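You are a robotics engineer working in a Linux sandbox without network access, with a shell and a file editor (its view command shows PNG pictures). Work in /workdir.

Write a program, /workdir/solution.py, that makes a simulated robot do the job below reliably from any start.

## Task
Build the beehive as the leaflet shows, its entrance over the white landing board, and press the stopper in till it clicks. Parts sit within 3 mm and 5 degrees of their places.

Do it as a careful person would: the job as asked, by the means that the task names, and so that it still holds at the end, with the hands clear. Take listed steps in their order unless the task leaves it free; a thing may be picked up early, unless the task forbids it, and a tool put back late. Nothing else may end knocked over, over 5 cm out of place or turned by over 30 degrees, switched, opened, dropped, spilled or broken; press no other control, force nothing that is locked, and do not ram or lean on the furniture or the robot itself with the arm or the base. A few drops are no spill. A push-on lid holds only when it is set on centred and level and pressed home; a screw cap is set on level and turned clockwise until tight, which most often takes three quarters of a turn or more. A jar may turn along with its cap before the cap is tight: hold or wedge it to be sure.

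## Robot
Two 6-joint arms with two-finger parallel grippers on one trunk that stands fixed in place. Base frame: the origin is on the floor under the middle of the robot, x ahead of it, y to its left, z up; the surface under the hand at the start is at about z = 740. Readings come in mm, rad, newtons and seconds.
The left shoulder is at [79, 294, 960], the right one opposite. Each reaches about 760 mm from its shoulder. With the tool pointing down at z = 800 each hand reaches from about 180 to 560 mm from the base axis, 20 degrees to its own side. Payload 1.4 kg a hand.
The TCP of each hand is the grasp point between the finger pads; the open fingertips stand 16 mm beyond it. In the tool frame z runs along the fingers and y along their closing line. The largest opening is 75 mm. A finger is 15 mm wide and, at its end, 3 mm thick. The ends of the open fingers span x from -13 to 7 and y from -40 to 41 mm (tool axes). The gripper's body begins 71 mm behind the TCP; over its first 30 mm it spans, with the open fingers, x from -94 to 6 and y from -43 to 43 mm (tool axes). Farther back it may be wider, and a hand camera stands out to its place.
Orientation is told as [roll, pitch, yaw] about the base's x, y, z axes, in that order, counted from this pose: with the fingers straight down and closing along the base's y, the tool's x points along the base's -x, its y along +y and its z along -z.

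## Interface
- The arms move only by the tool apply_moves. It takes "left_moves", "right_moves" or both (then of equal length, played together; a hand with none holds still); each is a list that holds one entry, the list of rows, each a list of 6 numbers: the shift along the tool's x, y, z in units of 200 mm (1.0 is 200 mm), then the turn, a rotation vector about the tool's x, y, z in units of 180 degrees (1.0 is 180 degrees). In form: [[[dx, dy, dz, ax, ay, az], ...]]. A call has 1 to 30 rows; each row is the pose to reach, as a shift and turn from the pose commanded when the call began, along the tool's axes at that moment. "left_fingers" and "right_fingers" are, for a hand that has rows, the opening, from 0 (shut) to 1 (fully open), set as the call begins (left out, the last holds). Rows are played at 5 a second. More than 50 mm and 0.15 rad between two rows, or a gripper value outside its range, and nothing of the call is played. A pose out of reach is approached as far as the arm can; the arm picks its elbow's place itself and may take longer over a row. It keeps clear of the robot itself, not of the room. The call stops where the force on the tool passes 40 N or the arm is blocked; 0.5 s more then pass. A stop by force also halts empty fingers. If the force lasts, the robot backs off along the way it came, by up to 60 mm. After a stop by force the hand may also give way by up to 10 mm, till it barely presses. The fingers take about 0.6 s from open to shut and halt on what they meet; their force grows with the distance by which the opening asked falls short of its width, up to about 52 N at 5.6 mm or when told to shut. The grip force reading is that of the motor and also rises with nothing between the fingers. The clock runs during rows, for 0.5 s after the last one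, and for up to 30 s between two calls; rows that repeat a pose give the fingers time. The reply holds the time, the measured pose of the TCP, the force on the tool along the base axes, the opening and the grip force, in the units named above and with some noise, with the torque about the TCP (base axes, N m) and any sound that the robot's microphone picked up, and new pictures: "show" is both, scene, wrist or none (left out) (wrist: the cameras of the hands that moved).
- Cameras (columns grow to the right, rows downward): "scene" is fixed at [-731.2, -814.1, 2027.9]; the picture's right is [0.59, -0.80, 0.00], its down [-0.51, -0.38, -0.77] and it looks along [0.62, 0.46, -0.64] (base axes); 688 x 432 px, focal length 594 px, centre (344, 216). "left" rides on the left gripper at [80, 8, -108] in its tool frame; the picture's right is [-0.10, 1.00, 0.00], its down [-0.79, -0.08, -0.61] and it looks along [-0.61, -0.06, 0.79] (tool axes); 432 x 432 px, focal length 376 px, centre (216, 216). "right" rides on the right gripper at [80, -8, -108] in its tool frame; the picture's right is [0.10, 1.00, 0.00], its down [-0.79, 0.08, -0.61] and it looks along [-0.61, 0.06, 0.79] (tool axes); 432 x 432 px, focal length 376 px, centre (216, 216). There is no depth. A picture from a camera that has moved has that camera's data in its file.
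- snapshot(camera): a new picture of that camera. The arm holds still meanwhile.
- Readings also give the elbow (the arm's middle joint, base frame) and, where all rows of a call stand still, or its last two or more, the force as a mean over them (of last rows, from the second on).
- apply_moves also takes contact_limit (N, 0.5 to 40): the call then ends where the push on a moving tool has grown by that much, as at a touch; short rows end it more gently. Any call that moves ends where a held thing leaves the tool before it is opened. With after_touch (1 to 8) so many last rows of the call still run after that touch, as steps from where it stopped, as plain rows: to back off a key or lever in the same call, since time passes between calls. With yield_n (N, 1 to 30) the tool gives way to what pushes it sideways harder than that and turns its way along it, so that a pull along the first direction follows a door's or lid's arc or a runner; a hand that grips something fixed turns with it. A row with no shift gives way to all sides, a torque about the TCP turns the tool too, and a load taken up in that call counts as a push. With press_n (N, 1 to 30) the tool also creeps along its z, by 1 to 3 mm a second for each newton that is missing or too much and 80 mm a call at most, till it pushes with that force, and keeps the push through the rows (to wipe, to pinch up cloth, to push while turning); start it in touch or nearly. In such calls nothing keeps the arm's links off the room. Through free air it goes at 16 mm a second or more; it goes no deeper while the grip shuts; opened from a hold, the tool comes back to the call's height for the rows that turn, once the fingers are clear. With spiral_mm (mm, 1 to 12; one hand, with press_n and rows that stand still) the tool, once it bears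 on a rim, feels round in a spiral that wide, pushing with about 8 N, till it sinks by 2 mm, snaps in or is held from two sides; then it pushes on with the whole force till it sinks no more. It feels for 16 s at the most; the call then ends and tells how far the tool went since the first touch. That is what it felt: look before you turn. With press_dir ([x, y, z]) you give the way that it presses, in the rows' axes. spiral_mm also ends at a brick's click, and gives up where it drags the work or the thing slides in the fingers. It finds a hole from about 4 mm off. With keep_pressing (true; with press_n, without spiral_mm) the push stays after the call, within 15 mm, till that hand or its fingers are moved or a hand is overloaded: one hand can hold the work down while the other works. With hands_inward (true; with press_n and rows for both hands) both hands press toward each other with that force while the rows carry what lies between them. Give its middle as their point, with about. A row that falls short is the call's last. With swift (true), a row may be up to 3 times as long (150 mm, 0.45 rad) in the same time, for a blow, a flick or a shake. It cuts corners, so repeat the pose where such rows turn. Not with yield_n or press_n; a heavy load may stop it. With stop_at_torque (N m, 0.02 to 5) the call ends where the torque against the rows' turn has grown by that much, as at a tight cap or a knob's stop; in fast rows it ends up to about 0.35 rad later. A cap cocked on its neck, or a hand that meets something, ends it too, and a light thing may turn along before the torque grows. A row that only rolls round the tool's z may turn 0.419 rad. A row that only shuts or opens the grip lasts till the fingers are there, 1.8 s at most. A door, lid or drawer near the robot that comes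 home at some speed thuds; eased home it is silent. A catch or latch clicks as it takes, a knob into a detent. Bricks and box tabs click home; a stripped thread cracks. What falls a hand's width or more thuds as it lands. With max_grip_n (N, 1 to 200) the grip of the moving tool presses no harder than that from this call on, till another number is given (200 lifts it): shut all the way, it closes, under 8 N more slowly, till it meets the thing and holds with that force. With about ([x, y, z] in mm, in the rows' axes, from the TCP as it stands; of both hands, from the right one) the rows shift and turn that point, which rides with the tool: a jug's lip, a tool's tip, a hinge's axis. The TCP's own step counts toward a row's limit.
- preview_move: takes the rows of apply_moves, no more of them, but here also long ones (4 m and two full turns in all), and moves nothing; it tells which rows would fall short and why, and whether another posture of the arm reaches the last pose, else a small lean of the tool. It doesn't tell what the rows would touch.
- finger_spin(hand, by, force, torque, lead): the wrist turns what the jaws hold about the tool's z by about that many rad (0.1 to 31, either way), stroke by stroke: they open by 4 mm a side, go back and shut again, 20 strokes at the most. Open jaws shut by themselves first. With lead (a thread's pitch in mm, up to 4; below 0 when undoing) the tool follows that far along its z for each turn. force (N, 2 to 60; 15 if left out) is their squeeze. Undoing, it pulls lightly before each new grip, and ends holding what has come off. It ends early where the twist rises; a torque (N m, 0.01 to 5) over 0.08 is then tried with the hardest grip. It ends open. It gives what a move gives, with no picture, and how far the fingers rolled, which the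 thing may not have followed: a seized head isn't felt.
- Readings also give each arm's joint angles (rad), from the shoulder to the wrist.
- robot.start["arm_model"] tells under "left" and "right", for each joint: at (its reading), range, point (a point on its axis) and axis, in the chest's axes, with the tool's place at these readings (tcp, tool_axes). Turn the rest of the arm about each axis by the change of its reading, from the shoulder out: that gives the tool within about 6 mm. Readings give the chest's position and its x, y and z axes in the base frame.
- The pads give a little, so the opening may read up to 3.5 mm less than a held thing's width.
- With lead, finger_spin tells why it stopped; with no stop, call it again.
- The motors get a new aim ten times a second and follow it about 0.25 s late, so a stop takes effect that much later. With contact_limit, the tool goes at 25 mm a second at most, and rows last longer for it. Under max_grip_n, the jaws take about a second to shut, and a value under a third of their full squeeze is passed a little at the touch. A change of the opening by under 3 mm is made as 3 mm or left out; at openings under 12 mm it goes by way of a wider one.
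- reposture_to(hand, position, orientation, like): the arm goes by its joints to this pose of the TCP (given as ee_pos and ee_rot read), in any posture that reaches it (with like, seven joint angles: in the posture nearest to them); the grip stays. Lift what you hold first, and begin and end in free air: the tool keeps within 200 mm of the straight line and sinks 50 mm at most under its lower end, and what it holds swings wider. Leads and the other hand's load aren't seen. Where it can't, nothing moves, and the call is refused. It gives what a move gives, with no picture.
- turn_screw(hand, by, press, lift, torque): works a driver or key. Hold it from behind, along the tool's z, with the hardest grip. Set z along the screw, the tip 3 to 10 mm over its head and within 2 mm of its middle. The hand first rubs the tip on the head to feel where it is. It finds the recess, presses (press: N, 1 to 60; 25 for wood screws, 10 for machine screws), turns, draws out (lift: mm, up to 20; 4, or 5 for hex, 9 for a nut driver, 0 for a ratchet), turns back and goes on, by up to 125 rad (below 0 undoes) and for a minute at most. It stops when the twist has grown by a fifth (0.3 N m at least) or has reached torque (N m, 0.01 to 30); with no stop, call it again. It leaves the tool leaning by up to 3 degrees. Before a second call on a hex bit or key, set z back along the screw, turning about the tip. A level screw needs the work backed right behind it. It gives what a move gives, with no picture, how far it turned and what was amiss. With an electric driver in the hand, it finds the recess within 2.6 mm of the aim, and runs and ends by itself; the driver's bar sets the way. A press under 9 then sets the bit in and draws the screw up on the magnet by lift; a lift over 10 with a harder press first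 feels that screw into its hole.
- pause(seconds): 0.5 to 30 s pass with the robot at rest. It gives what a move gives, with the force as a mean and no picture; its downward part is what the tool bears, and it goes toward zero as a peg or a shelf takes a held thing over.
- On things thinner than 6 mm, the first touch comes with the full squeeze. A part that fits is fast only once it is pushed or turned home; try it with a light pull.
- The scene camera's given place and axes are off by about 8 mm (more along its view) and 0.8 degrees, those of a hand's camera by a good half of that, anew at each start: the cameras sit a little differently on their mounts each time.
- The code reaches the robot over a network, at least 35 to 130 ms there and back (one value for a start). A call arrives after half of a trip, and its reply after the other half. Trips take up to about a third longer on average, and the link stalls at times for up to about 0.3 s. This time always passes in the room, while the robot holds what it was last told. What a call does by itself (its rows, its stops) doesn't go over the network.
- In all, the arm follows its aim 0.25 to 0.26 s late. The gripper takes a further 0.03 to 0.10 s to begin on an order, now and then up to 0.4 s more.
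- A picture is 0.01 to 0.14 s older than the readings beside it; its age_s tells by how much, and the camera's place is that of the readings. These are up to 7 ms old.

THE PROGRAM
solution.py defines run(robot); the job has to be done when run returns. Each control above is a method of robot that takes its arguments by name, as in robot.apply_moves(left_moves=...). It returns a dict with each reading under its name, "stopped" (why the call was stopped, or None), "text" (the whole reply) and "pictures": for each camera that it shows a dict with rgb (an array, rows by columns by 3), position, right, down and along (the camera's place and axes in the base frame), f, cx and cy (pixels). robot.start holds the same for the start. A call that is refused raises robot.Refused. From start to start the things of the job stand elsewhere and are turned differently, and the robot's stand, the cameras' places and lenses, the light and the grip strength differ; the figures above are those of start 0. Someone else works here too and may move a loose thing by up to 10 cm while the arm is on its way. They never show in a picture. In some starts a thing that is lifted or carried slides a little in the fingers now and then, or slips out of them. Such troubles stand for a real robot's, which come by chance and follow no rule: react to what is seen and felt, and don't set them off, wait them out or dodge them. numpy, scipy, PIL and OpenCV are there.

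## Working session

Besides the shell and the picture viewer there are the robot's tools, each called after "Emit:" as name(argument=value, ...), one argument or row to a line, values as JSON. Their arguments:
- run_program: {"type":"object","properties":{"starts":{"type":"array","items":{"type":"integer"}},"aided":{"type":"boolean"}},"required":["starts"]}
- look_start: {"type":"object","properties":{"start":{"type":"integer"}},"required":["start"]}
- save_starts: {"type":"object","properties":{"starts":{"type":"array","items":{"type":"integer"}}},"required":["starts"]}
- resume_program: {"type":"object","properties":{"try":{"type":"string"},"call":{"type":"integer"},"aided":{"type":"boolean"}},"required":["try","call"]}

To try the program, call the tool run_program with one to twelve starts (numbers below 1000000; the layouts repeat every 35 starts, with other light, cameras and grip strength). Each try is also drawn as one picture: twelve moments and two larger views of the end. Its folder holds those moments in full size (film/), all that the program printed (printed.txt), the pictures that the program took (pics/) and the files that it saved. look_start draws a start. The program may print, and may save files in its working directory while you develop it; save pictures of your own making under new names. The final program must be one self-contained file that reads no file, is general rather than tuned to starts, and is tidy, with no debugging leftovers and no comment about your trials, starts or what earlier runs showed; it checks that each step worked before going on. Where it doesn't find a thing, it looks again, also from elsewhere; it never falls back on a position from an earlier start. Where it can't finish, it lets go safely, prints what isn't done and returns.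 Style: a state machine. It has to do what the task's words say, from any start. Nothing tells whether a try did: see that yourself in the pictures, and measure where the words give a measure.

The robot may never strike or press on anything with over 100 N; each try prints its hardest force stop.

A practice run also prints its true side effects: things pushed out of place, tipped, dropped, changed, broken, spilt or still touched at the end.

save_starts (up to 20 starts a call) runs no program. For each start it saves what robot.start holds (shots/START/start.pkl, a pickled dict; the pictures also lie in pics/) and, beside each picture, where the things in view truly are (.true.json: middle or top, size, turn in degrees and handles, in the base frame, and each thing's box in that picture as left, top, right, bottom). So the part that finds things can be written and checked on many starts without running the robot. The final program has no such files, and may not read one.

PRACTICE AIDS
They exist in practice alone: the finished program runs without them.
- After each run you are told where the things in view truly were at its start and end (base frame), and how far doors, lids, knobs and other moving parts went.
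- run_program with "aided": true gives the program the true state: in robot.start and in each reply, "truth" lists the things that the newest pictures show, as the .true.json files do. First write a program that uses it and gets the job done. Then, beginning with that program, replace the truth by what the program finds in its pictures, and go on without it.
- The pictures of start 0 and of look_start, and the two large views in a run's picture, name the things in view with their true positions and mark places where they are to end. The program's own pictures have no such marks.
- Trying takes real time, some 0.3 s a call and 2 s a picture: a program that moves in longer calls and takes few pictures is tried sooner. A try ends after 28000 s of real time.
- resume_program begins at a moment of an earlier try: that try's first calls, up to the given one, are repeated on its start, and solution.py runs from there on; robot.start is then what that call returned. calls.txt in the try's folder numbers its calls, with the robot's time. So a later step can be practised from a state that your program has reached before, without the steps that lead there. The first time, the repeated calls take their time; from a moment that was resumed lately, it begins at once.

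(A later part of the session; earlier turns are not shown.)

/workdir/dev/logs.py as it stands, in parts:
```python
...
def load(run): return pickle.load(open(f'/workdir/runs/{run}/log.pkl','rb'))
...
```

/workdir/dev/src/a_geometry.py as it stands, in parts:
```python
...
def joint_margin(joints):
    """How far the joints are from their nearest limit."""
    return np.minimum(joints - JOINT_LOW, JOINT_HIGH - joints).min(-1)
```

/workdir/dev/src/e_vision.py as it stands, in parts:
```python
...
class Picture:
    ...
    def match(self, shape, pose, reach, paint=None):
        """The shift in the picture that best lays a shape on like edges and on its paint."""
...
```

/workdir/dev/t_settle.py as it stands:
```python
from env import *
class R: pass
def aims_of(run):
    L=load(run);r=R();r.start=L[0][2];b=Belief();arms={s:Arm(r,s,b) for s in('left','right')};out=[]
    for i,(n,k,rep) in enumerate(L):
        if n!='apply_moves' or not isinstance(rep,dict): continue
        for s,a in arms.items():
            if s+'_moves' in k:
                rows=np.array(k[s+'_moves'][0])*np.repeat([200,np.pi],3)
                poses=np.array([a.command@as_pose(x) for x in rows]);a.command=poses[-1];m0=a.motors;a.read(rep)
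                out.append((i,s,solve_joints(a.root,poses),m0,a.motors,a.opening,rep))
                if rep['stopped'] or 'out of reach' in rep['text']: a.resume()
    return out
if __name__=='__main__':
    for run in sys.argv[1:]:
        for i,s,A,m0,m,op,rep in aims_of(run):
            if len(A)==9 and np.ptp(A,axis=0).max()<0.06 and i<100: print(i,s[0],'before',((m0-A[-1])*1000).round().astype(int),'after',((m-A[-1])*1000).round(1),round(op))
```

View /workdir/pics/m.png

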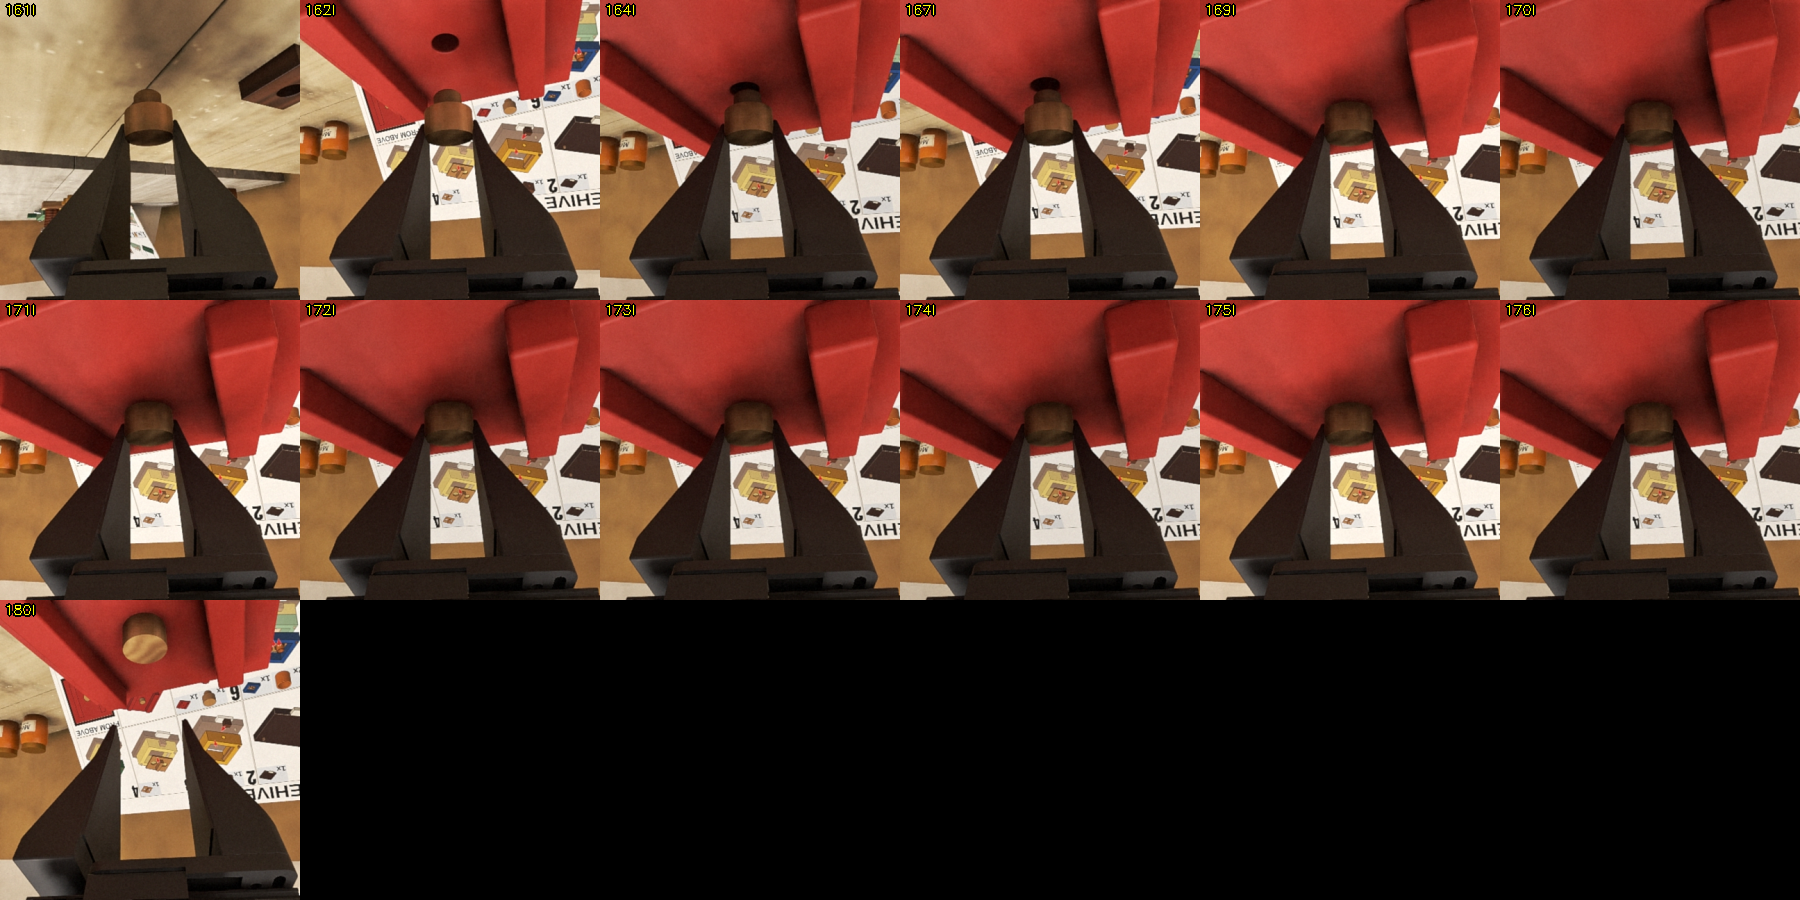

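```bash
cd /workdir/dev; python3 - <<'E'
from t_settle import *
import re
for run in('015_start5','015_start15','015_start30','015_start13'):
  L=load(run)
  for i,(n,k,r) in enumerate(L):
    if isinstance(r,dict):
      t=[l for l in r['text'].split('\n') if not re.match(r'(left|right)_|chest|clock',l)]
      if t: print(run,i,t)
D=aims_of('015_start5')
for i,s,A,m0,m,op,rep in D:
    if s=='left' and i<60: print(i,len(A),((m-A[-1])*1000).round().astype(int),m.round(2),joint_margin(A).min().round(2),rep['clock'])
E
```

```text
015_start5 1 ["left joints allow a turn about the tool's z of: [1.396, -2.967]"]
015_start5 2 ["right joints allow a turn about the tool's z of: [2.793, -1.571]"]
015_start5 3 ["right joints allow a turn about the tool's z of: [2.443, -1.745]"]
015_start5 4 ["right joints allow a turn about the tool's z of: [1.92, -2.269]"]
015_start5 5 ["right joints allow a turn about the tool's z of: [1.92, -2.443]"]
015_start5 6 ["right joints allow a turn about the tool's z of: [1.396, -2.967]"]
015_start5 7 ["right joints allow a turn about the tool's z of: [1.396, -2.793]"]
015_start5 8 ["right joints allow a turn about the tool's z of: [2.793, -1.571]"]
015_start5 9 ["left joints allow a turn about the tool's z of: [1.396, -2.967]"]
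015_start5 10 ["left joints allow a turn about the tool's z of: [1.396, -2.793]"]
015_start5 11 ["left joints allow a turn about the tool's z of: [1.92, -2.269]"]
015_start5 12 ["left joints allow a turn about the tool's z of: [1.92, -2.443]"]
015_start5 13 ["left joints allow a turn about the tool's z of: [2.793, -1.396]"]
015_start5 14 ["left joints allow a turn about the tool's z of: [2.618, -1.571]"]
015_start5 15 ["left joints allow a turn about the tool's z of: [2.618, -1.745]"]
015_start5 16 ["left joints allow a turn about the tool's z of: [3.84, -0.349]"]
015_start5 17 ["left joints allow a turn about the tool's z of: [4.189, -0.175]"]
015_start5 18 ["left hand out of reach, approached as far as the arm can: row 12 (row 12: the arm would meet the robot's body; short by 5.0 mm and 0.07 rad)", "left joints allow a turn about the tool's z of: [0.0, -1.745]"]
015_start5 19 ["left hand out of reach, approached as far as the arm can: row 1 (row 1: the arm would meet the robot's body; short by 4.0 mm and 0.07 rad)", "left joints allow a turn about the tool's z of: [0.0, -1.745]"]
015_start5 20 ["left joints allow a turn about the tool's z of: [3.84, -0.524]"]
015_start5 21 ["left joints allow a turn about the tool's z of: [3.84, -0.524]"]
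015_start5 22 ["left joints allow a turn about the tool's z of: [3.84, -0.524]"]
015_start5 23 ["left joints allow a turn about the tool's z of: [3.84, -0.524]"]
015_start5 24 ["left joints allow a turn about the tool's z of: [3.84, -0.524]"]
015_start5 25 ["left joints allow a turn about the tool's z of: [3.84, -0.524]"]
015_start5 26 ["left joints allow a turn about the tool's z of: [3.84, -0.524]"]
015_start5 27 ["left joints allow a turn about the tool's z of: [1.571, -2.618]"]
015_start5 28 ["left joints allow a turn about the tool's z of: [0.873, -3.316]"]
015_start5 29 ["left joints allow a turn about the tool's z of: [0.873, -3.316]"]
015_start5 30 ["left joints allow a turn about the tool's z of: [0.873, -3.316]"]
015_start5 31 ["left joints allow a turn about the tool's z of: [0.873, -3.316]"]
015_start5 32 ["left joints allow a turn about the tool's z of: [0.873, -3.316]"]
015_start5 33 ["left joints allow a turn about the tool's z of: [0.873, -3.316]"]
015_start5 34 ["left joints allow a turn about the tool's z of: [0.873, -3.316]"]
015_start5 35 ["left joints allow a turn about the tool's z of: [0.873, -3.316]"]
015_start5 36 ["left joints allow a turn about the tool's z of: [1.396, -2.967]"]
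015_start5 37 ["right joints allow a turn about the tool's z of: [3.316, -0.873]"]
015_start5 38 ["right joints allow a turn about the tool's z of: [3.316, -0.873]"]
015_start5 39 ["right joints allow a turn about the tool's z of: [3.316, -0.873]"]
015_start5 40 ["right joints allow a turn about the tool's z of: [3.316, -0.873]"]
015_start5 41 ["right joints allow a turn about the tool's z of: [3.316, -0.873]"]
015_start5 42 ["right joints allow a turn about the tool's z of: [3.316, -0.873]"]
015_start5 43 ["right joints allow a turn about the tool's z of: [3.316, -0.873]"]
015_start5 44 ["right joints allow a turn about the tool's z of: [1.047, -3.142]"]
015_start5 45 ["right joints allow a turn about the tool's z of: [1.047, -3.142]"]
015_start5 46 ["right joints allow a turn about the tool's z of: [1.047, -3.142]"]
015_start5 47 ["right joints allow a turn about the tool's z of: [1.047, -3.142]"]
015_start5 48 ["right joints allow a turn about the tool's z of: [1.047, -3.142]"]
015_start5 49 ["right joints allow a turn about the tool's z of: [1.047, -3.142]"]
015_start5 50 ["right joints allow a turn about the tool's z of: [1.047, -3.142]"]
015_start5 51 ["right joints allow a turn about the tool's z of: [1.047, -3.142]"]
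015_start5 52 ["right joints allow a turn about the tool's z of: [2.793, -1.571]"]
015_start5 53 ["left joints allow a turn about the tool's z of: [1.571, -2.618]"]
015_start5 54 ["left joints allow a turn about the tool's z of: [1.571, -2.618]"]
015_start5 55 ["left joints allow a turn about the tool's z of: [1.571, -2.618]"]
015_start5 56 ["left joints allow a turn about the tool's z of: [1.571, -2.618]"]
015_start5 57 ["left joints allow a turn about the tool's z of: [1.571, -2.618]"]
015_start5 58 ["left joints allow a turn about the tool's z of: [1.571, -2.618]"]
015_start5 59 ["left joints allow a turn about the tool's z of: [1.571, -2.618]"]
015_start5 60 ["left joints allow a turn about the tool's z of: [1.571, -2.618]"]
015_start5 61 ["left joints allow a turn about the tool's z of: [1.571, -2.618]"]
015_start5 62 ["left joints allow a turn about the tool's z of: [1.571, -2.618]"]
015_start5 63 ["left joints allow a turn about the tool's z of: [1.571, -2.618]"]
015_start5 64 ["left joints allow a turn about the tool's z of: [1.571, -2.618]"]
015_start5 65 ["left joints allow a turn about the tool's z of: [1.571, -2.618]"]
015_start5 66 ["left joints allow a turn about the tool's z of: [1.571, -2.618]"]
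015_start5 67 ["left joints allow a turn about the tool's z of: [1.571, -2.618]"]
015_start5 68 ["left joints allow a turn about the tool's z of: [1.571, -2.618]"]
015_start5 69 ["left joints allow a turn about the tool's z of: [1.571, -2.618]"]
015_start5 70 ["left joints allow a turn about the tool's z of: [1.571, -2.618]"]
015_start5 71 ["left joints allow a turn about the tool's z of: [1.571, -2.618]"]
015_start5 72 ["left joints allow a turn about the tool's z of: [1.571, -2.618]"]
015_start5 73 ["left joints allow a turn about the tool's z of: [1.571, -2.618]"]
015_start5 74 ["left joints allow a turn about the tool's z of: [1.571, -2.618]"]
015_start5 75 ["left joints allow a turn about the tool's z of: [1.571, -2.618]"]
015_start5 76 ["left joints allow a turn about the tool's z of: [2.618, -1.571]"]
015_start5 77 ["left joints allow a turn about the tool's z of: [2.618, -1.571]"]
015_start5 78 ["left joints allow a turn about the tool's z of: [2.618, -1.571]"]
015_start5 79 ["left joints allow a turn about the tool's z of: [2.618, -1.571]"]
015_start5 80 ["left joints allow a turn about the tool's z of: [2.618, -1.571]"]
015_start5 81 ["left joints allow a turn about the tool's z of: [2.618, -1.571]"]
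015_start5 82 ["left joints allow a turn about the tool's z of: [2.618, -1.571]"]
015_start5 83 ["left joints allow a turn about the tool's z of: [2.618, -1.571]"]
015_start5 84 ["left joints allow a turn about the tool's z of: [2.618, -1.571]"]
015_start5 85 ["left joints allow a turn about the tool's z of: [2.618, -1.571]"]
015_start5 86 ["left joints allow a turn about the tool's z of: [2.618, -1.571]"]
015_start5 87 ["left joints allow a turn about the tool's z of: [2.618, -1.571]"]
015_start5 88 ["left joints allow a turn about the tool's z of: [2.618, -1.571]"]
015_start5 89 ["left joints allow a turn about the tool's z of: [2.618, -1.571]"]
015_start5 90 ["left joints allow a turn about the tool's z of: [2.618, -1.571]"]
015_start5 91 ["left joints allow a turn about the tool's z of: [2.618, -1.571]"]
015_start5 92 ["left joints allow a turn about the tool's z of: [2.618, -1.571]"]
015_start5 93 ["left joints allow a turn about the tool's z of: [2.618, -1.571]"]
015_start5 94 ["left joints allow a turn about the tool's z of: [2.618, -1.571]"]
015_start5 95 ["left joints allow a turn about the tool's z of: [2.618, -1.571]"]
015_start5 96 ["left joints allow a turn about the tool's z of: [2.618, -1.571]"]
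015_start5 97 ["left joints allow a turn about the tool's z of: [2.618, -1.571]"]
015_start5 98 ["left joints allow a turn about the tool's z of: [2.618, -1.571]"]
015_start5 99 ["left joints allow a turn about the tool's z of: [2.618, -1.571]"]
015_start5 100 ["left joints allow a turn about the tool's z of: [2.618, -1.571]"]
015_start5 101 ["left joints allow a turn about the tool's z of: [2.618, -1.571]"]
015_start5 102 ["left joints allow a turn about the tool's z of: [2.618, -1.571]"]
015_start5 103 ["left joints allow a turn about the tool's z of: [2.618, -1.571]"]
015_start5 104 ["left joints allow a turn about the tool's z of: [2.618, -1.571]"]
015_start5 105 ["left joints allow a turn about the tool's z of: [2.618, -1.571]"]
015_start5 106 ["left joints allow a turn about the tool's z of: [2.618, -1.571]"]
015_start5 107 ["left joints allow a turn about the tool's z of: [2.618, -1.571]"]
015_start5 108 ["left joints allow a turn about the tool's z of: [2.618, -1.571]"]
015_start5 109 ["left joints allow a turn about the tool's z of: [2.618, -1.571]"]
015_start5 110 ["left joints allow a turn about the tool's z of: [2.618, -1.571]"]
015_start5 111 ["left joints allow a turn about the tool's z of: [2.618, -1.571]"]
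015_start5 112 ["left joints allow a turn about the tool's z of: [2.618, -1.571]"]
015_start5 113 ["left joints allow a turn about the tool's z of: [2.618, -1.571]"]
015_start5 114 ["left joints allow a turn about the tool's z of: [2.618, -1.571]"]
015_start5 115 ["left joints allow a turn about the tool's z of: [2.618, -1.571]"]
015_start5 116 ["left joints allow a turn about the tool's z of: [2.618, -1.571]"]
015_start5 117 ["left joints allow a turn about the tool's z of: [2.618, -1.571]"]
015_start5 118 ["left joints allow a turn about the tool's z of: [2.618, -1.571]"]
015_start5 119 ["left joints allow a turn about the tool's z of: [2.618, -1.571]"]
015_start5 120 ["left joints allow a turn about the tool's z of: [0.175, -4.014]"]
015_start5 121 ["left joints allow a turn about the tool's z of: [0.175, -4.014]"]
015_start5 122 ["left joints allow a turn about the tool's z of: [0.175, -4.014]"]
015_start5 123 ["left joints allow a turn about the tool's z of: [0.175, -4.014]"]
015_start5 124 ["left joints allow a turn about the tool's z of: [0.175, -4.014]"]
015_start5 125 ["left joints allow a turn about the tool's z of: [0.175, -4.014]"]
015_start5 126 ["left joints allow a turn about the tool's z of: [0.175, -4.014]"]
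015_start5 127 ["left joints allow a turn about the tool's z of: [1.047, -3.142]"]
015_start5 128 ["left joints allow a turn about the tool's z of: [1.047, -3.142]"]
015_start5 129 ["left joints allow a turn about the tool's z of: [1.047, -3.142]"]
015_start5 130 ["left joints allow a turn about the tool's z of: [1.047, -3.142]"]
015_start5 131 ["left joints allow a turn about the tool's z of: [1.047, -3.142]"]
015_start5 132 ["left joints allow a turn about the tool's z of: [1.047, -3.142]"]
015_start5 133 ["left joints allow a turn about the tool's z of: [1.047, -3.142]"]
015_start5 134 ["left joints allow a turn about the tool's z of: [1.047, -3.142]"]
015_start5 135 ["left joints allow a turn about the tool's z of: [1.047, -3.142]"]
015_start5 136 ["left joints allow a turn about the tool's z of: [1.571, -2.618]"]
015_start5 137 ["left joints allow a turn about the tool's z of: [1.571, -2.618]"]
015_start5 138 ["left joints allow a turn about the tool's z of: [1.571, -2.618]"]
015_start5 139 ["left joints allow a turn about the tool's z of: [1.571, -2.618]"]
015_start5 140 ["left joints allow a turn about the tool's z of: [1.571, -2.618]"]
015_start5 141 ["left joints allow a turn about the tool's z of: [1.571, -2.618]"]
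015_start5 142 ["left joints allow a turn about the tool's z of: [1.571, -2.618]"]
015_start5 143 ["left joints allow a turn about the tool's z of: [1.047, -3.142]"]
015_start5 144 ["left joints allow a turn about the tool's z of: [1.047, -3.142]"]
015_start5 145 ["left joints allow a turn about the tool's z of: [1.047, -3.142]"]
015_start5 146 ["left joints allow a turn about the tool's z of: [1.047, -3.142]"]
015_start5 147 ["left joints allow a turn about the tool's z of: [1.047, -3.142]"]
015_start5 148 ["left joints allow a turn about the tool's z of: [1.047, -3.142]"]
015_start5 149 ["left joints allow a turn about the tool's z of: [1.047, -3.142]"]
015_start5 150 ["left joints allow a turn about the tool's z of: [1.047, -3.142]"]
015_start5 151 ["left joints allow a turn about the tool's z of: [2.269, -1.92]"]
015_start5 152 ["left joints allow a turn about the tool's z of: [2.269, -1.92]"]
015_start5 153 ["left joints allow a turn about the tool's z of: [2.269, -1.92]"]
015_start5 154 ["left joints allow a turn about the tool's z of: [2.269, -1.92]"]
015_start5 155 ["left joints allow a turn about the tool's z of: [2.269, -1.92]"]
015_start5 156 ["left joints allow a turn about the tool's z of: [2.269, -1.92]"]
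015_start5 157 ["left joints allow a turn about the tool's z of: [2.269, -1.92]"]
015_start5 158 ["left joints allow a turn about the tool's z of: [2.618, -1.571]"]
015_start5 159 ["left joints allow a turn about the tool's z of: [2.618, -1.571]"]
015_start5 160 ["left joints allow a turn about the tool's z of: [2.618, -1.571]"]
015_start5 161 ["left joints allow a turn about the tool's z of: [2.618, -1.571]"]
015_start5 162 ["left joints allow a turn about the tool's z of: [2.618, -1.571]"]
015_start5 163 ["left joints allow a turn about the tool's z of: [2.618, -1.571]"]
015_start5 164 ["left joints allow a turn about the tool's z of: [2.618, -1.571]"]
015_start5 165 ["left joints allow a turn about the tool's z of: [2.618, -1.571]"]
015_start5 166 ["left joints allow a turn about the tool's z of: [2.443, -1.571]"]
015_start5 167 ["left joints allow a turn about the tool's z of: [2.443, -1.571]"]
015_start5 168 ["left joints allow a turn about the tool's z of: [2.443, -1.571]"]
015_start5 169 ["left joints allow a turn about the tool's z of: [2.269, -1.92]"]
015_start5 170 ["left joints allow a turn about the tool's z of: [2.269, -1.92]"]
015_start5 171 ["left joints allow a turn about the tool's z of: [2.269, -1.92]"]
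015_start5 172 ["left joints allow a turn about the tool's z of: [2.269, -1.92]"]
015_start5 173 ["left joints allow a turn about the tool's z of: [2.269, -1.92]"]
015_start5 174 ["left joints allow a turn about the tool's z of: [2.269, -1.92]"]
015_start5 175 ["left joints allow a turn about the tool's z of: [2.269, -1.92]"]
015_start5 176 ["left joints allow a turn about the tool's z of: [2.618, -1.571]"]
015_start5 177 ["left joints allow a turn about the tool's z of: [2.618, -1.571]"]
015_start5 178 ["left joints allow a turn about the tool's z of: [2.618, -1.571]"]
015_start5 179 ["left joints allow a turn about the tool's z of: [2.618, -1.571]"]
< truncated lines 180-640 >
...[0.698, -3.491]"]
015_start30 108 ["left joints allow a turn about the tool's z of: [0.698, -3.491]"]
015_start30 109 ["left joints allow a turn about the tool's z of: [1.92, -2.094]"]
015_start30 110 ["left joints allow a turn about the tool's z of: [1.92, -2.094]"]
015_start30 111 ["left joints allow a turn about the tool's z of: [1.92, -2.094]"]
015_start30 112 ["left joints allow a turn about the tool's z of: [1.92, -2.094]"]
015_start30 113 ["left joints allow a turn about the tool's z of: [1.92, -2.094]"]
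015_start30 114 ["left joints allow a turn about the tool's z of: [1.92, -2.094]"]
015_start30 115 ["left joints allow a turn about the tool's z of: [1.92, -2.094]"]
015_start30 116 ["left joints allow a turn about the tool's z of: [2.094, -2.094]"]
015_start30 117 ["left joints allow a turn about the tool's z of: [2.094, -2.094]"]
015_start30 118 ["left joints allow a turn about the tool's z of: [2.094, -2.094]"]
015_start30 119 ["left joints allow a turn about the tool's z of: [2.094, -2.094]"]
015_start30 120 ["left joints allow a turn about the tool's z of: [2.094, -2.094]"]
015_start30 121 ["left joints allow a turn about the tool's z of: [2.094, -2.094]"]
015_start30 122 ["left joints allow a turn about the tool's z of: [2.094, -2.094]"]
015_start30 123 ["left joints allow a turn about the tool's z of: [2.094, -2.094]"]
015_start30 124 ["left joints allow a turn about the tool's z of: [2.269, -1.92]"]
015_start30 125 ["left joints allow a turn about the tool's z of: [2.269, -1.92]"]
015_start30 126 ["left joints allow a turn about the tool's z of: [2.269, -1.92]"]
015_start30 127 ["left joints allow a turn about the tool's z of: [2.269, -1.92]"]
015_start30 128 ["left joints allow a turn about the tool's z of: [2.269, -1.92]"]
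015_start30 129 ["left joints allow a turn about the tool's z of: [2.269, -1.92]"]
015_start30 130 ["left joints allow a turn about the tool's z of: [2.269, -1.92]"]
015_start30 131 ["left joints allow a turn about the tool's z of: [2.269, -1.92]"]
015_start30 132 ["left joints allow a turn about the tool's z of: [2.269, -1.92]"]
015_start30 133 ["left joints allow a turn about the tool's z of: [2.269, -1.92]"]
015_start30 134 ["left joints allow a turn about the tool's z of: [2.269, -1.92]"]
015_start30 135 ["left joints allow a turn about the tool's z of: [2.269, -1.92]"]
015_start30 136 ["left joints allow a turn about the tool's z of: [2.269, -1.92]"]
015_start30 137 ["left joints allow a turn about the tool's z of: [2.269, -1.92]"]
015_start30 138 ["left joints allow a turn about the tool's z of: [2.269, -1.92]"]
015_start30 139 ["left joints allow a turn about the tool's z of: [2.618, -1.396]"]
015_start30 140 ["left joints allow a turn about the tool's z of: [2.618, -1.396]"]
015_start30 141 ["left joints allow a turn about the tool's z of: [2.618, -1.396]"]
015_start30 142 ["left joints allow a turn about the tool's z of: [2.618, -1.396]"]
015_start30 143 ["left joints allow a turn about the tool's z of: [2.618, -1.396]"]
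015_start30 144 ["left joints allow a turn about the tool's z of: [2.618, -1.396]"]
015_start30 145 ["left joints allow a turn about the tool's z of: [2.618, -1.396]"]
015_start30 146 ["left joints allow a turn about the tool's z of: [2.094, -1.92]"]
015_start30 147 ["left joints allow a turn about the tool's z of: [2.269, -1.92]"]
015_start30 148 ["left joints allow a turn about the tool's z of: [2.269, -1.92]"]
015_start30 149 ["left joints allow a turn about the tool's z of: [2.269, -1.92]"]
015_start30 150 ["left joints allow a turn about the tool's z of: [2.269, -1.92]"]
015_start30 151 ["left joints allow a turn about the tool's z of: [2.269, -1.92]"]
015_start30 152 ["left joints allow a turn about the tool's z of: [2.269, -1.92]"]
015_start30 153 ["left joints allow a turn about the tool's z of: [2.269, -1.92]"]
015_start30 154 ["left joints allow a turn about the tool's z of: [2.269, -1.92]"]
015_start30 155 ["left joints allow a turn about the tool's z of: [2.094, -1.92]"]
015_start30 156 ["left joints allow a turn about the tool's z of: [2.269, -1.92]"]
015_start30 157 ["left joints allow a turn about the tool's z of: [2.269, -1.92]"]
015_start30 158 ["left joints allow a turn about the tool's z of: [2.269, -1.92]"]
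015_start30 159 ["left joints allow a turn about the tool's z of: [2.269, -1.92]"]
015_start30 160 ["left joints allow a turn about the tool's z of: [2.094, -1.92]"]
015_start30 161 ["left joints allow a turn about the tool's z of: [1.92, -2.094]"]
015_start30 162 ["left joints allow a turn about the tool's z of: [2.094, -2.094]"]
015_start30 163 ["left joints allow a turn about the tool's z of: [2.094, -2.094]"]
015_start30 164 ["left joints allow a turn about the tool's z of: [2.094, -2.094]"]
015_start30 165 ["left joints allow a turn about the tool's z of: [2.094, -2.094]"]
015_start30 166 ["left joints allow a turn about the tool's z of: [2.094, -2.094]"]
015_start30 167 ["left joints allow a turn about the tool's z of: [2.094, -2.094]"]
015_start30 168 ["left joints allow a turn about the tool's z of: [2.094, -2.094]"]
015_start30 169 ["left joints allow a turn about the tool's z of: [2.094, -2.094]"]
015_start30 170 ["left joints allow a turn about the tool's z of: [2.094, -2.094]"]
015_start30 171 ["left joints allow a turn about the tool's z of: [2.094, -2.094]"]
015_start30 172 ["left joints allow a turn about the tool's z of: [2.094, -2.094]"]
015_start30 173 ["left joints allow a turn about the tool's z of: [2.094, -2.094]"]
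015_start30 174 ["left joints allow a turn about the tool's z of: [2.094, -2.094]"]
015_start30 175 ["left joints allow a turn about the tool's z of: [2.094, -2.094]"]
015_start30 176 ["left joints allow a turn about the tool's z of: [2.094, -2.094]"]
015_start30 177 ["left joints allow a turn about the tool's z of: [2.094, -2.094]"]
015_start30 178 ["left joints allow a turn about the tool's z of: [2.094, -2.094]"]
015_start30 179 ["left joints allow a turn about the tool's z of: [2.094, -2.094]"]
015_start30 180 ["left joints allow a turn about the tool's z of: [2.094, -2.094]"]
015_start30 181 ["left joints allow a turn about the tool's z of: [2.094, -2.094]"]
015_start30 182 ["left joints allow a turn about the tool's z of: [2.094, -2.094]"]
015_start30 183 ["left joints allow a turn about the tool's z of: [2.094, -2.094]"]
015_start30 184 ["left joints allow a turn about the tool's z of: [2.094, -2.094]"]
015_start30 185 ["left joints allow a turn about the tool's z of: [2.094, -2.094]"]
015_start30 186 ["left joints allow a turn about the tool's z of: [2.094, -2.094]"]
015_start30 187 ["left joints allow a turn about the tool's z of: [2.094, -2.094]"]
015_start30 188 ["left joints allow a turn about the tool's z of: [2.094, -2.094]"]
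015_start30 189 ["left joints allow a turn about the tool's z of: [2.094, -2.094]"]
015_start30 190 ["left joints allow a turn about the tool's z of: [2.094, -2.094]"]
015_start30 191 ["left joints allow a turn about the tool's z of: [2.094, -2.094]"]
015_start30 192 ["left joints allow a turn about the tool's z of: [2.094, -2.094]"]
015_start30 193 ["left joints allow a turn about the tool's z of: [2.094, -2.094]"]
015_start13 1 ["left joints allow a turn about the tool's z of: [1.396, -2.967]"]
015_start13 2 ["right joints allow a turn about the tool's z of: [2.793, -1.571]"]
015_start13 3 ["right joints allow a turn about the tool's z of: [2.443, -1.745]"]
015_start13 4 ["right joints allow a turn about the tool's z of: [1.92, -2.269]"]
015_start13 5 ["right joints allow a turn about the tool's z of: [1.92, -2.443]"]
015_start13 6 ["right joints allow a turn about the tool's z of: [1.396, -2.967]"]
015_start13 7 ["right joints allow a turn about the tool's z of: [1.396, -2.793]"]
015_start13 8 ["right joints allow a turn about the tool's z of: [2.793, -1.571]"]
015_start13 9 ["left joints allow a turn about the tool's z of: [1.396, -2.967]"]
015_start13 10 ["left joints allow a turn about the tool's z of: [1.396, -2.793]"]
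015_start13 11 ["left joints allow a turn about the tool's z of: [1.92, -2.269]"]
015_start13 12 ["left joints allow a turn about the tool's z of: [1.92, -2.443]"]
015_start13 13 ["left joints allow a turn about the tool's z of: [2.793, -1.396]"]
015_start13 14 ["left joints allow a turn about the tool's z of: [2.618, -1.571]"]
015_start13 15 ["left joints allow a turn about the tool's z of: [0.0, -1.745]"]
015_start13 16 ["left joints allow a turn about the tool's z of: [0.524, -3.665]"]
015_start13 17 ["left joints allow a turn about the tool's z of: [0.698, -3.665]"]
015_start13 18 ["left joints allow a turn about the tool's z of: [0.524, -3.665]"]
015_start13 19 ["left joints allow a turn about the tool's z of: [0.524, -3.665]"]
015_start13 20 ["left joints allow a turn about the tool's z of: [0.524, -3.665]"]
015_start13 21 ["left joints allow a turn about the tool's z of: [0.524, -3.665]"]
015_start13 22 ["left joints allow a turn about the tool's z of: [0.524, -3.665]"]
015_start13 23 ["left joints allow a turn about the tool's z of: [0.873, -3.316]", 'stopped in row 5 (left hand): the held thing left the tool; the commanded pose is now the measured one']
015_start13 24 ["left joints allow a turn about the tool's z of: [2.618, -1.571]"]
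015_start13 25 ["left joints allow a turn about the tool's z of: [2.793, -1.396]"]
015_start13 26 ["left joints allow a turn about the tool's z of: [1.92, -2.269]"]
015_start13 27 ["left joints allow a turn about the tool's z of: [1.396, -2.967]"]
015_start13 28 ["left joints allow a turn about the tool's z of: [1.396, -2.793]"]
015_start13 29 ["left joints allow a turn about the tool's z of: [1.92, -2.269]"]
015_start13 30 ["left joints allow a turn about the tool's z of: [1.92, -2.618]"]
015_start13 31 ["left joints allow a turn about the tool's z of: [0.873, -3.316]"]
015_start13 32 ["left joints allow a turn about the tool's z of: [0.873, -3.491]"]
015_start13 33 ["left joints allow a turn about the tool's z of: [0.873, -3.316]"]
015_start13 34 ["left joints allow a turn about the tool's z of: [0.873, -3.316]"]
015_start13 35 ["left joints allow a turn about the tool's z of: [0.873, -3.316]"]
015_start13 36 ["left joints allow a turn about the tool's z of: [0.873, -3.316]"]
015_start13 37 ["left joints allow a turn about the tool's z of: [0.873, -3.316]"]
015_start13 38 ["left joints allow a turn about the tool's z of: [2.793, -1.396]"]
015_start13 39 ["left joints allow a turn about the tool's z of: [2.793, -1.222]"]
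015_start13 40 ["left joints allow a turn about the tool's z of: [2.793, -1.396]"]
015_start13 41 ["left joints allow a turn about the tool's z of: [2.793, -1.396]"]
015_start13 42 ["left joints allow a turn about the tool's z of: [2.793, -1.222]"]
015_start13 43 ["left joints allow a turn about the tool's z of: [2.793, -1.222]"]
015_start13 44 ["left joints allow a turn about the tool's z of: [2.793, -1.222]"]
015_start13 45 ["left joints allow a turn about the tool's z of: [2.793, -1.222]"]
015_start13 46 ["left joints allow a turn about the tool's z of: [2.793, -1.396]"]
015_start13 47 ["left joints allow a turn about the tool's z of: [1.396, -2.967]"]
015_start13 48 ["right joints allow a turn about the tool's z of: [3.491, -0.698]"]
015_start13 49 ["right joints allow a turn about the tool's z of: [3.491, -0.698]"]
015_start13 50 ["right joints allow a turn about the tool's z of: [3.491, -0.698]"]
015_start13 51 ["right joints allow a turn about the tool's z of: [3.491, -0.698]"]
015_start13 52 ["right joints allow a turn about the tool's z of: [3.491, -0.698]"]
015_start13 53 ["right joints allow a turn about the tool's z of: [3.491, -0.698]"]
015_start13 54 ["right joints allow a turn about the tool's z of: [3.491, -0.698]"]
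015_start13 55 ["right joints allow a turn about the tool's z of: [3.142, -1.047]"]
015_start13 56 ["right joints allow a turn about the tool's z of: [2.793, -1.571]"]
015_start13 57 ["left joints allow a turn about the tool's z of: [1.396, -2.967]"]
015_start13 58 ["right joints allow a turn about the tool's z of: [2.793, -1.571]"]
1 10 [  0   6  -2 -15   2   7] [ 0.86  0.11  0.1  -0.23  0.01 -0.66] 0.18 2.6
9 2 [  4 -10  11  -5  11   0] [ 0.86  0.11  0.09 -0.22  0.   -0.66] 0.18 16.4
10 4 [  8 -15  16 -12   8 -10] [ 0.72  0.35 -0.31 -0.2  -0.08 -0.56] 0.14 17.8
11 6 [  1  17 -12   9  -8  -6] [ 0.12  0.2  -0.1  -0.26 -0.02 -0.12] 0.17 19.6
12 5 [-1  9 -9 -9 -9  2] [ 0.18 -0.15  0.36 -0.18  0.01 -0.18] 0.13 21.2
13 7 [  5 -13  12 -11   9  -3] [-0.71  0.11  0.1  -0.2  -0.03  0.61] 0.14 23.2
14 4 [-3 -8  4 -2 -8  8] [-0.55  0.33 -0.28 -0.21  0.06  0.45] 0.17 24.6
15 7 [ -1  10 -11   9  -9   6] [-0.14 -0.23  0.98 -1.19  0.16  0.41] 0.25 43.0
16 12 [ -2  -9  13 -10   9  -8] [ 0.07  0.08  0.75 -0.86  0.1   1.59] 0.46 46.3
17 4 [ 4 11 11 -8 11 -3] [ 0.04 -0.09  0.57 -0.53 -0.11  1.84] 0.21 48.8
18 16 [ -33  185 -159   96  -14  528] [ 0.12 -0.47  1.03 -0.92 -0.09  0.42] 0.27 52.5
19 5 [ -34  183 -160   95  -15  530] [ 0.12 -0.47  1.03 -0.92 -0.09  0.42] 0.29 53.3
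20 10 [ -1 -12  23 -25   1 -11] [ 0.19 -0.17  0.99 -0.88  0.11  1.48] 0.46 56.0
21 3 [  5 -13   4 -11  18 -10] [ 0.19 -0.1   1.04 -1.    0.11  1.48] 0.44 57.2
22 9 [  9  -3  11 -17   7  -8] [ 0.19 -0.1   1.04 -1.    0.11  1.48] 0.43 59.6
23 4 [ 12 -11   0  -9  15 -16] [ 0.19  0.03  1.1  -1.19  0.11  1.48] 0.38 61.0
24 9 [  8  -2  14 -19   8 -10] [ 0.19  0.03  1.1  -1.19  0.11  1.48] 0.37 63.4
25 5 [  8  -2  14 -18   8 -10] [ 0.19  0.03  1.1  -1.19  0.11  1.48] 0.39 65.2
26 6 [  9  14  30  -8  15 -12] [ 0.19 -0.11  1.04 -1.    0.1   1.48] 0.39 67.0
27 28 [  5 -12  34 -35  30   3] [-0.27  0.62 -0.08 -0.62 -0.08 -0.48] 0.49 73.3
28 9 [  3 -22  58 -56  22   6] [-0.42  0.96 -0.68 -0.37 -0.13 -1.11] 0.27 75.6
29 5 [  4 -14  36 -37  20  -1] [-0.42  0.98 -0.57 -0.49 -0.14 -1.12] 0.31 77.4
30 9 [ -3   4  34 -34  15  -6] [-0.42  0.98 -0.58 -0.48 -0.14 -1.12] 0.38 79.8
31 14 [  0  -7  16 -34  22  -6] [-0.42  1.   -0.57 -0.5  -0.15 -1.12] 0.4 83.2
32 9 [  4 -32   6 -26  18  -7] [-0.41  1.   -0.56 -0.51 -0.16 -1.12] 0.42 85.6
33 4 [  3  -9  20 -17   7  -4] [-0.41  0.99 -0.55 -0.52 -0.15 -1.12] 0.45 87.0
34 5 [  1  -9  25 -20  10  -4] [-0.41  0.99 -0.55 -0.53 -0.15 -1.12] 0.47 88.8
35 6 [  0   3  41 -28   8  -3] [-0.41  0.94 -0.68 -0.35 -0.14 -1.12] 0.28 90.8
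36 15 [  1   6  -7 -14  -9 -13] [ 0.86  0.1   0.11 -0.22 -0.   -0.66] 0.17 94.5
53 24 [ -4 -18  33 -11  22   2] [-1.1   1.06 -0.73 -0.59 -0.14 -0.44] 0.04 137.3
54 4 [ -6 -18  17  -9  23   4] [-1.09  1.08 -0.64 -0.69 -0.14 -0.46] 0.38 138.7
55 9 [ -1   0  28 -18  15  -1] [-1.09  1.08 -0.64 -0.69 -0.14 -0.45] 0.43 141.1
56 4 [  1 -15  18  -7  22  -6] [-1.09  1.11 -0.61 -0.75 -0.15 -0.45] 0.46 142.5
57 9 [ -1   4  22 -14  14  -4] [-1.09  1.11 -0.61 -0.75 -0.15 -0.45] 0.46 144.9
58 5 [ -2   5  22 -14  16  -4] [-1.09  1.11 -0.61 -0.75 -0.15 -0.45] 0.49 146.7
59 5 [  0   5  22 -14  14  -4] [-1.09  1.11 -0.61 -0.75 -0.15 -0.45] 0.49 148.4
```

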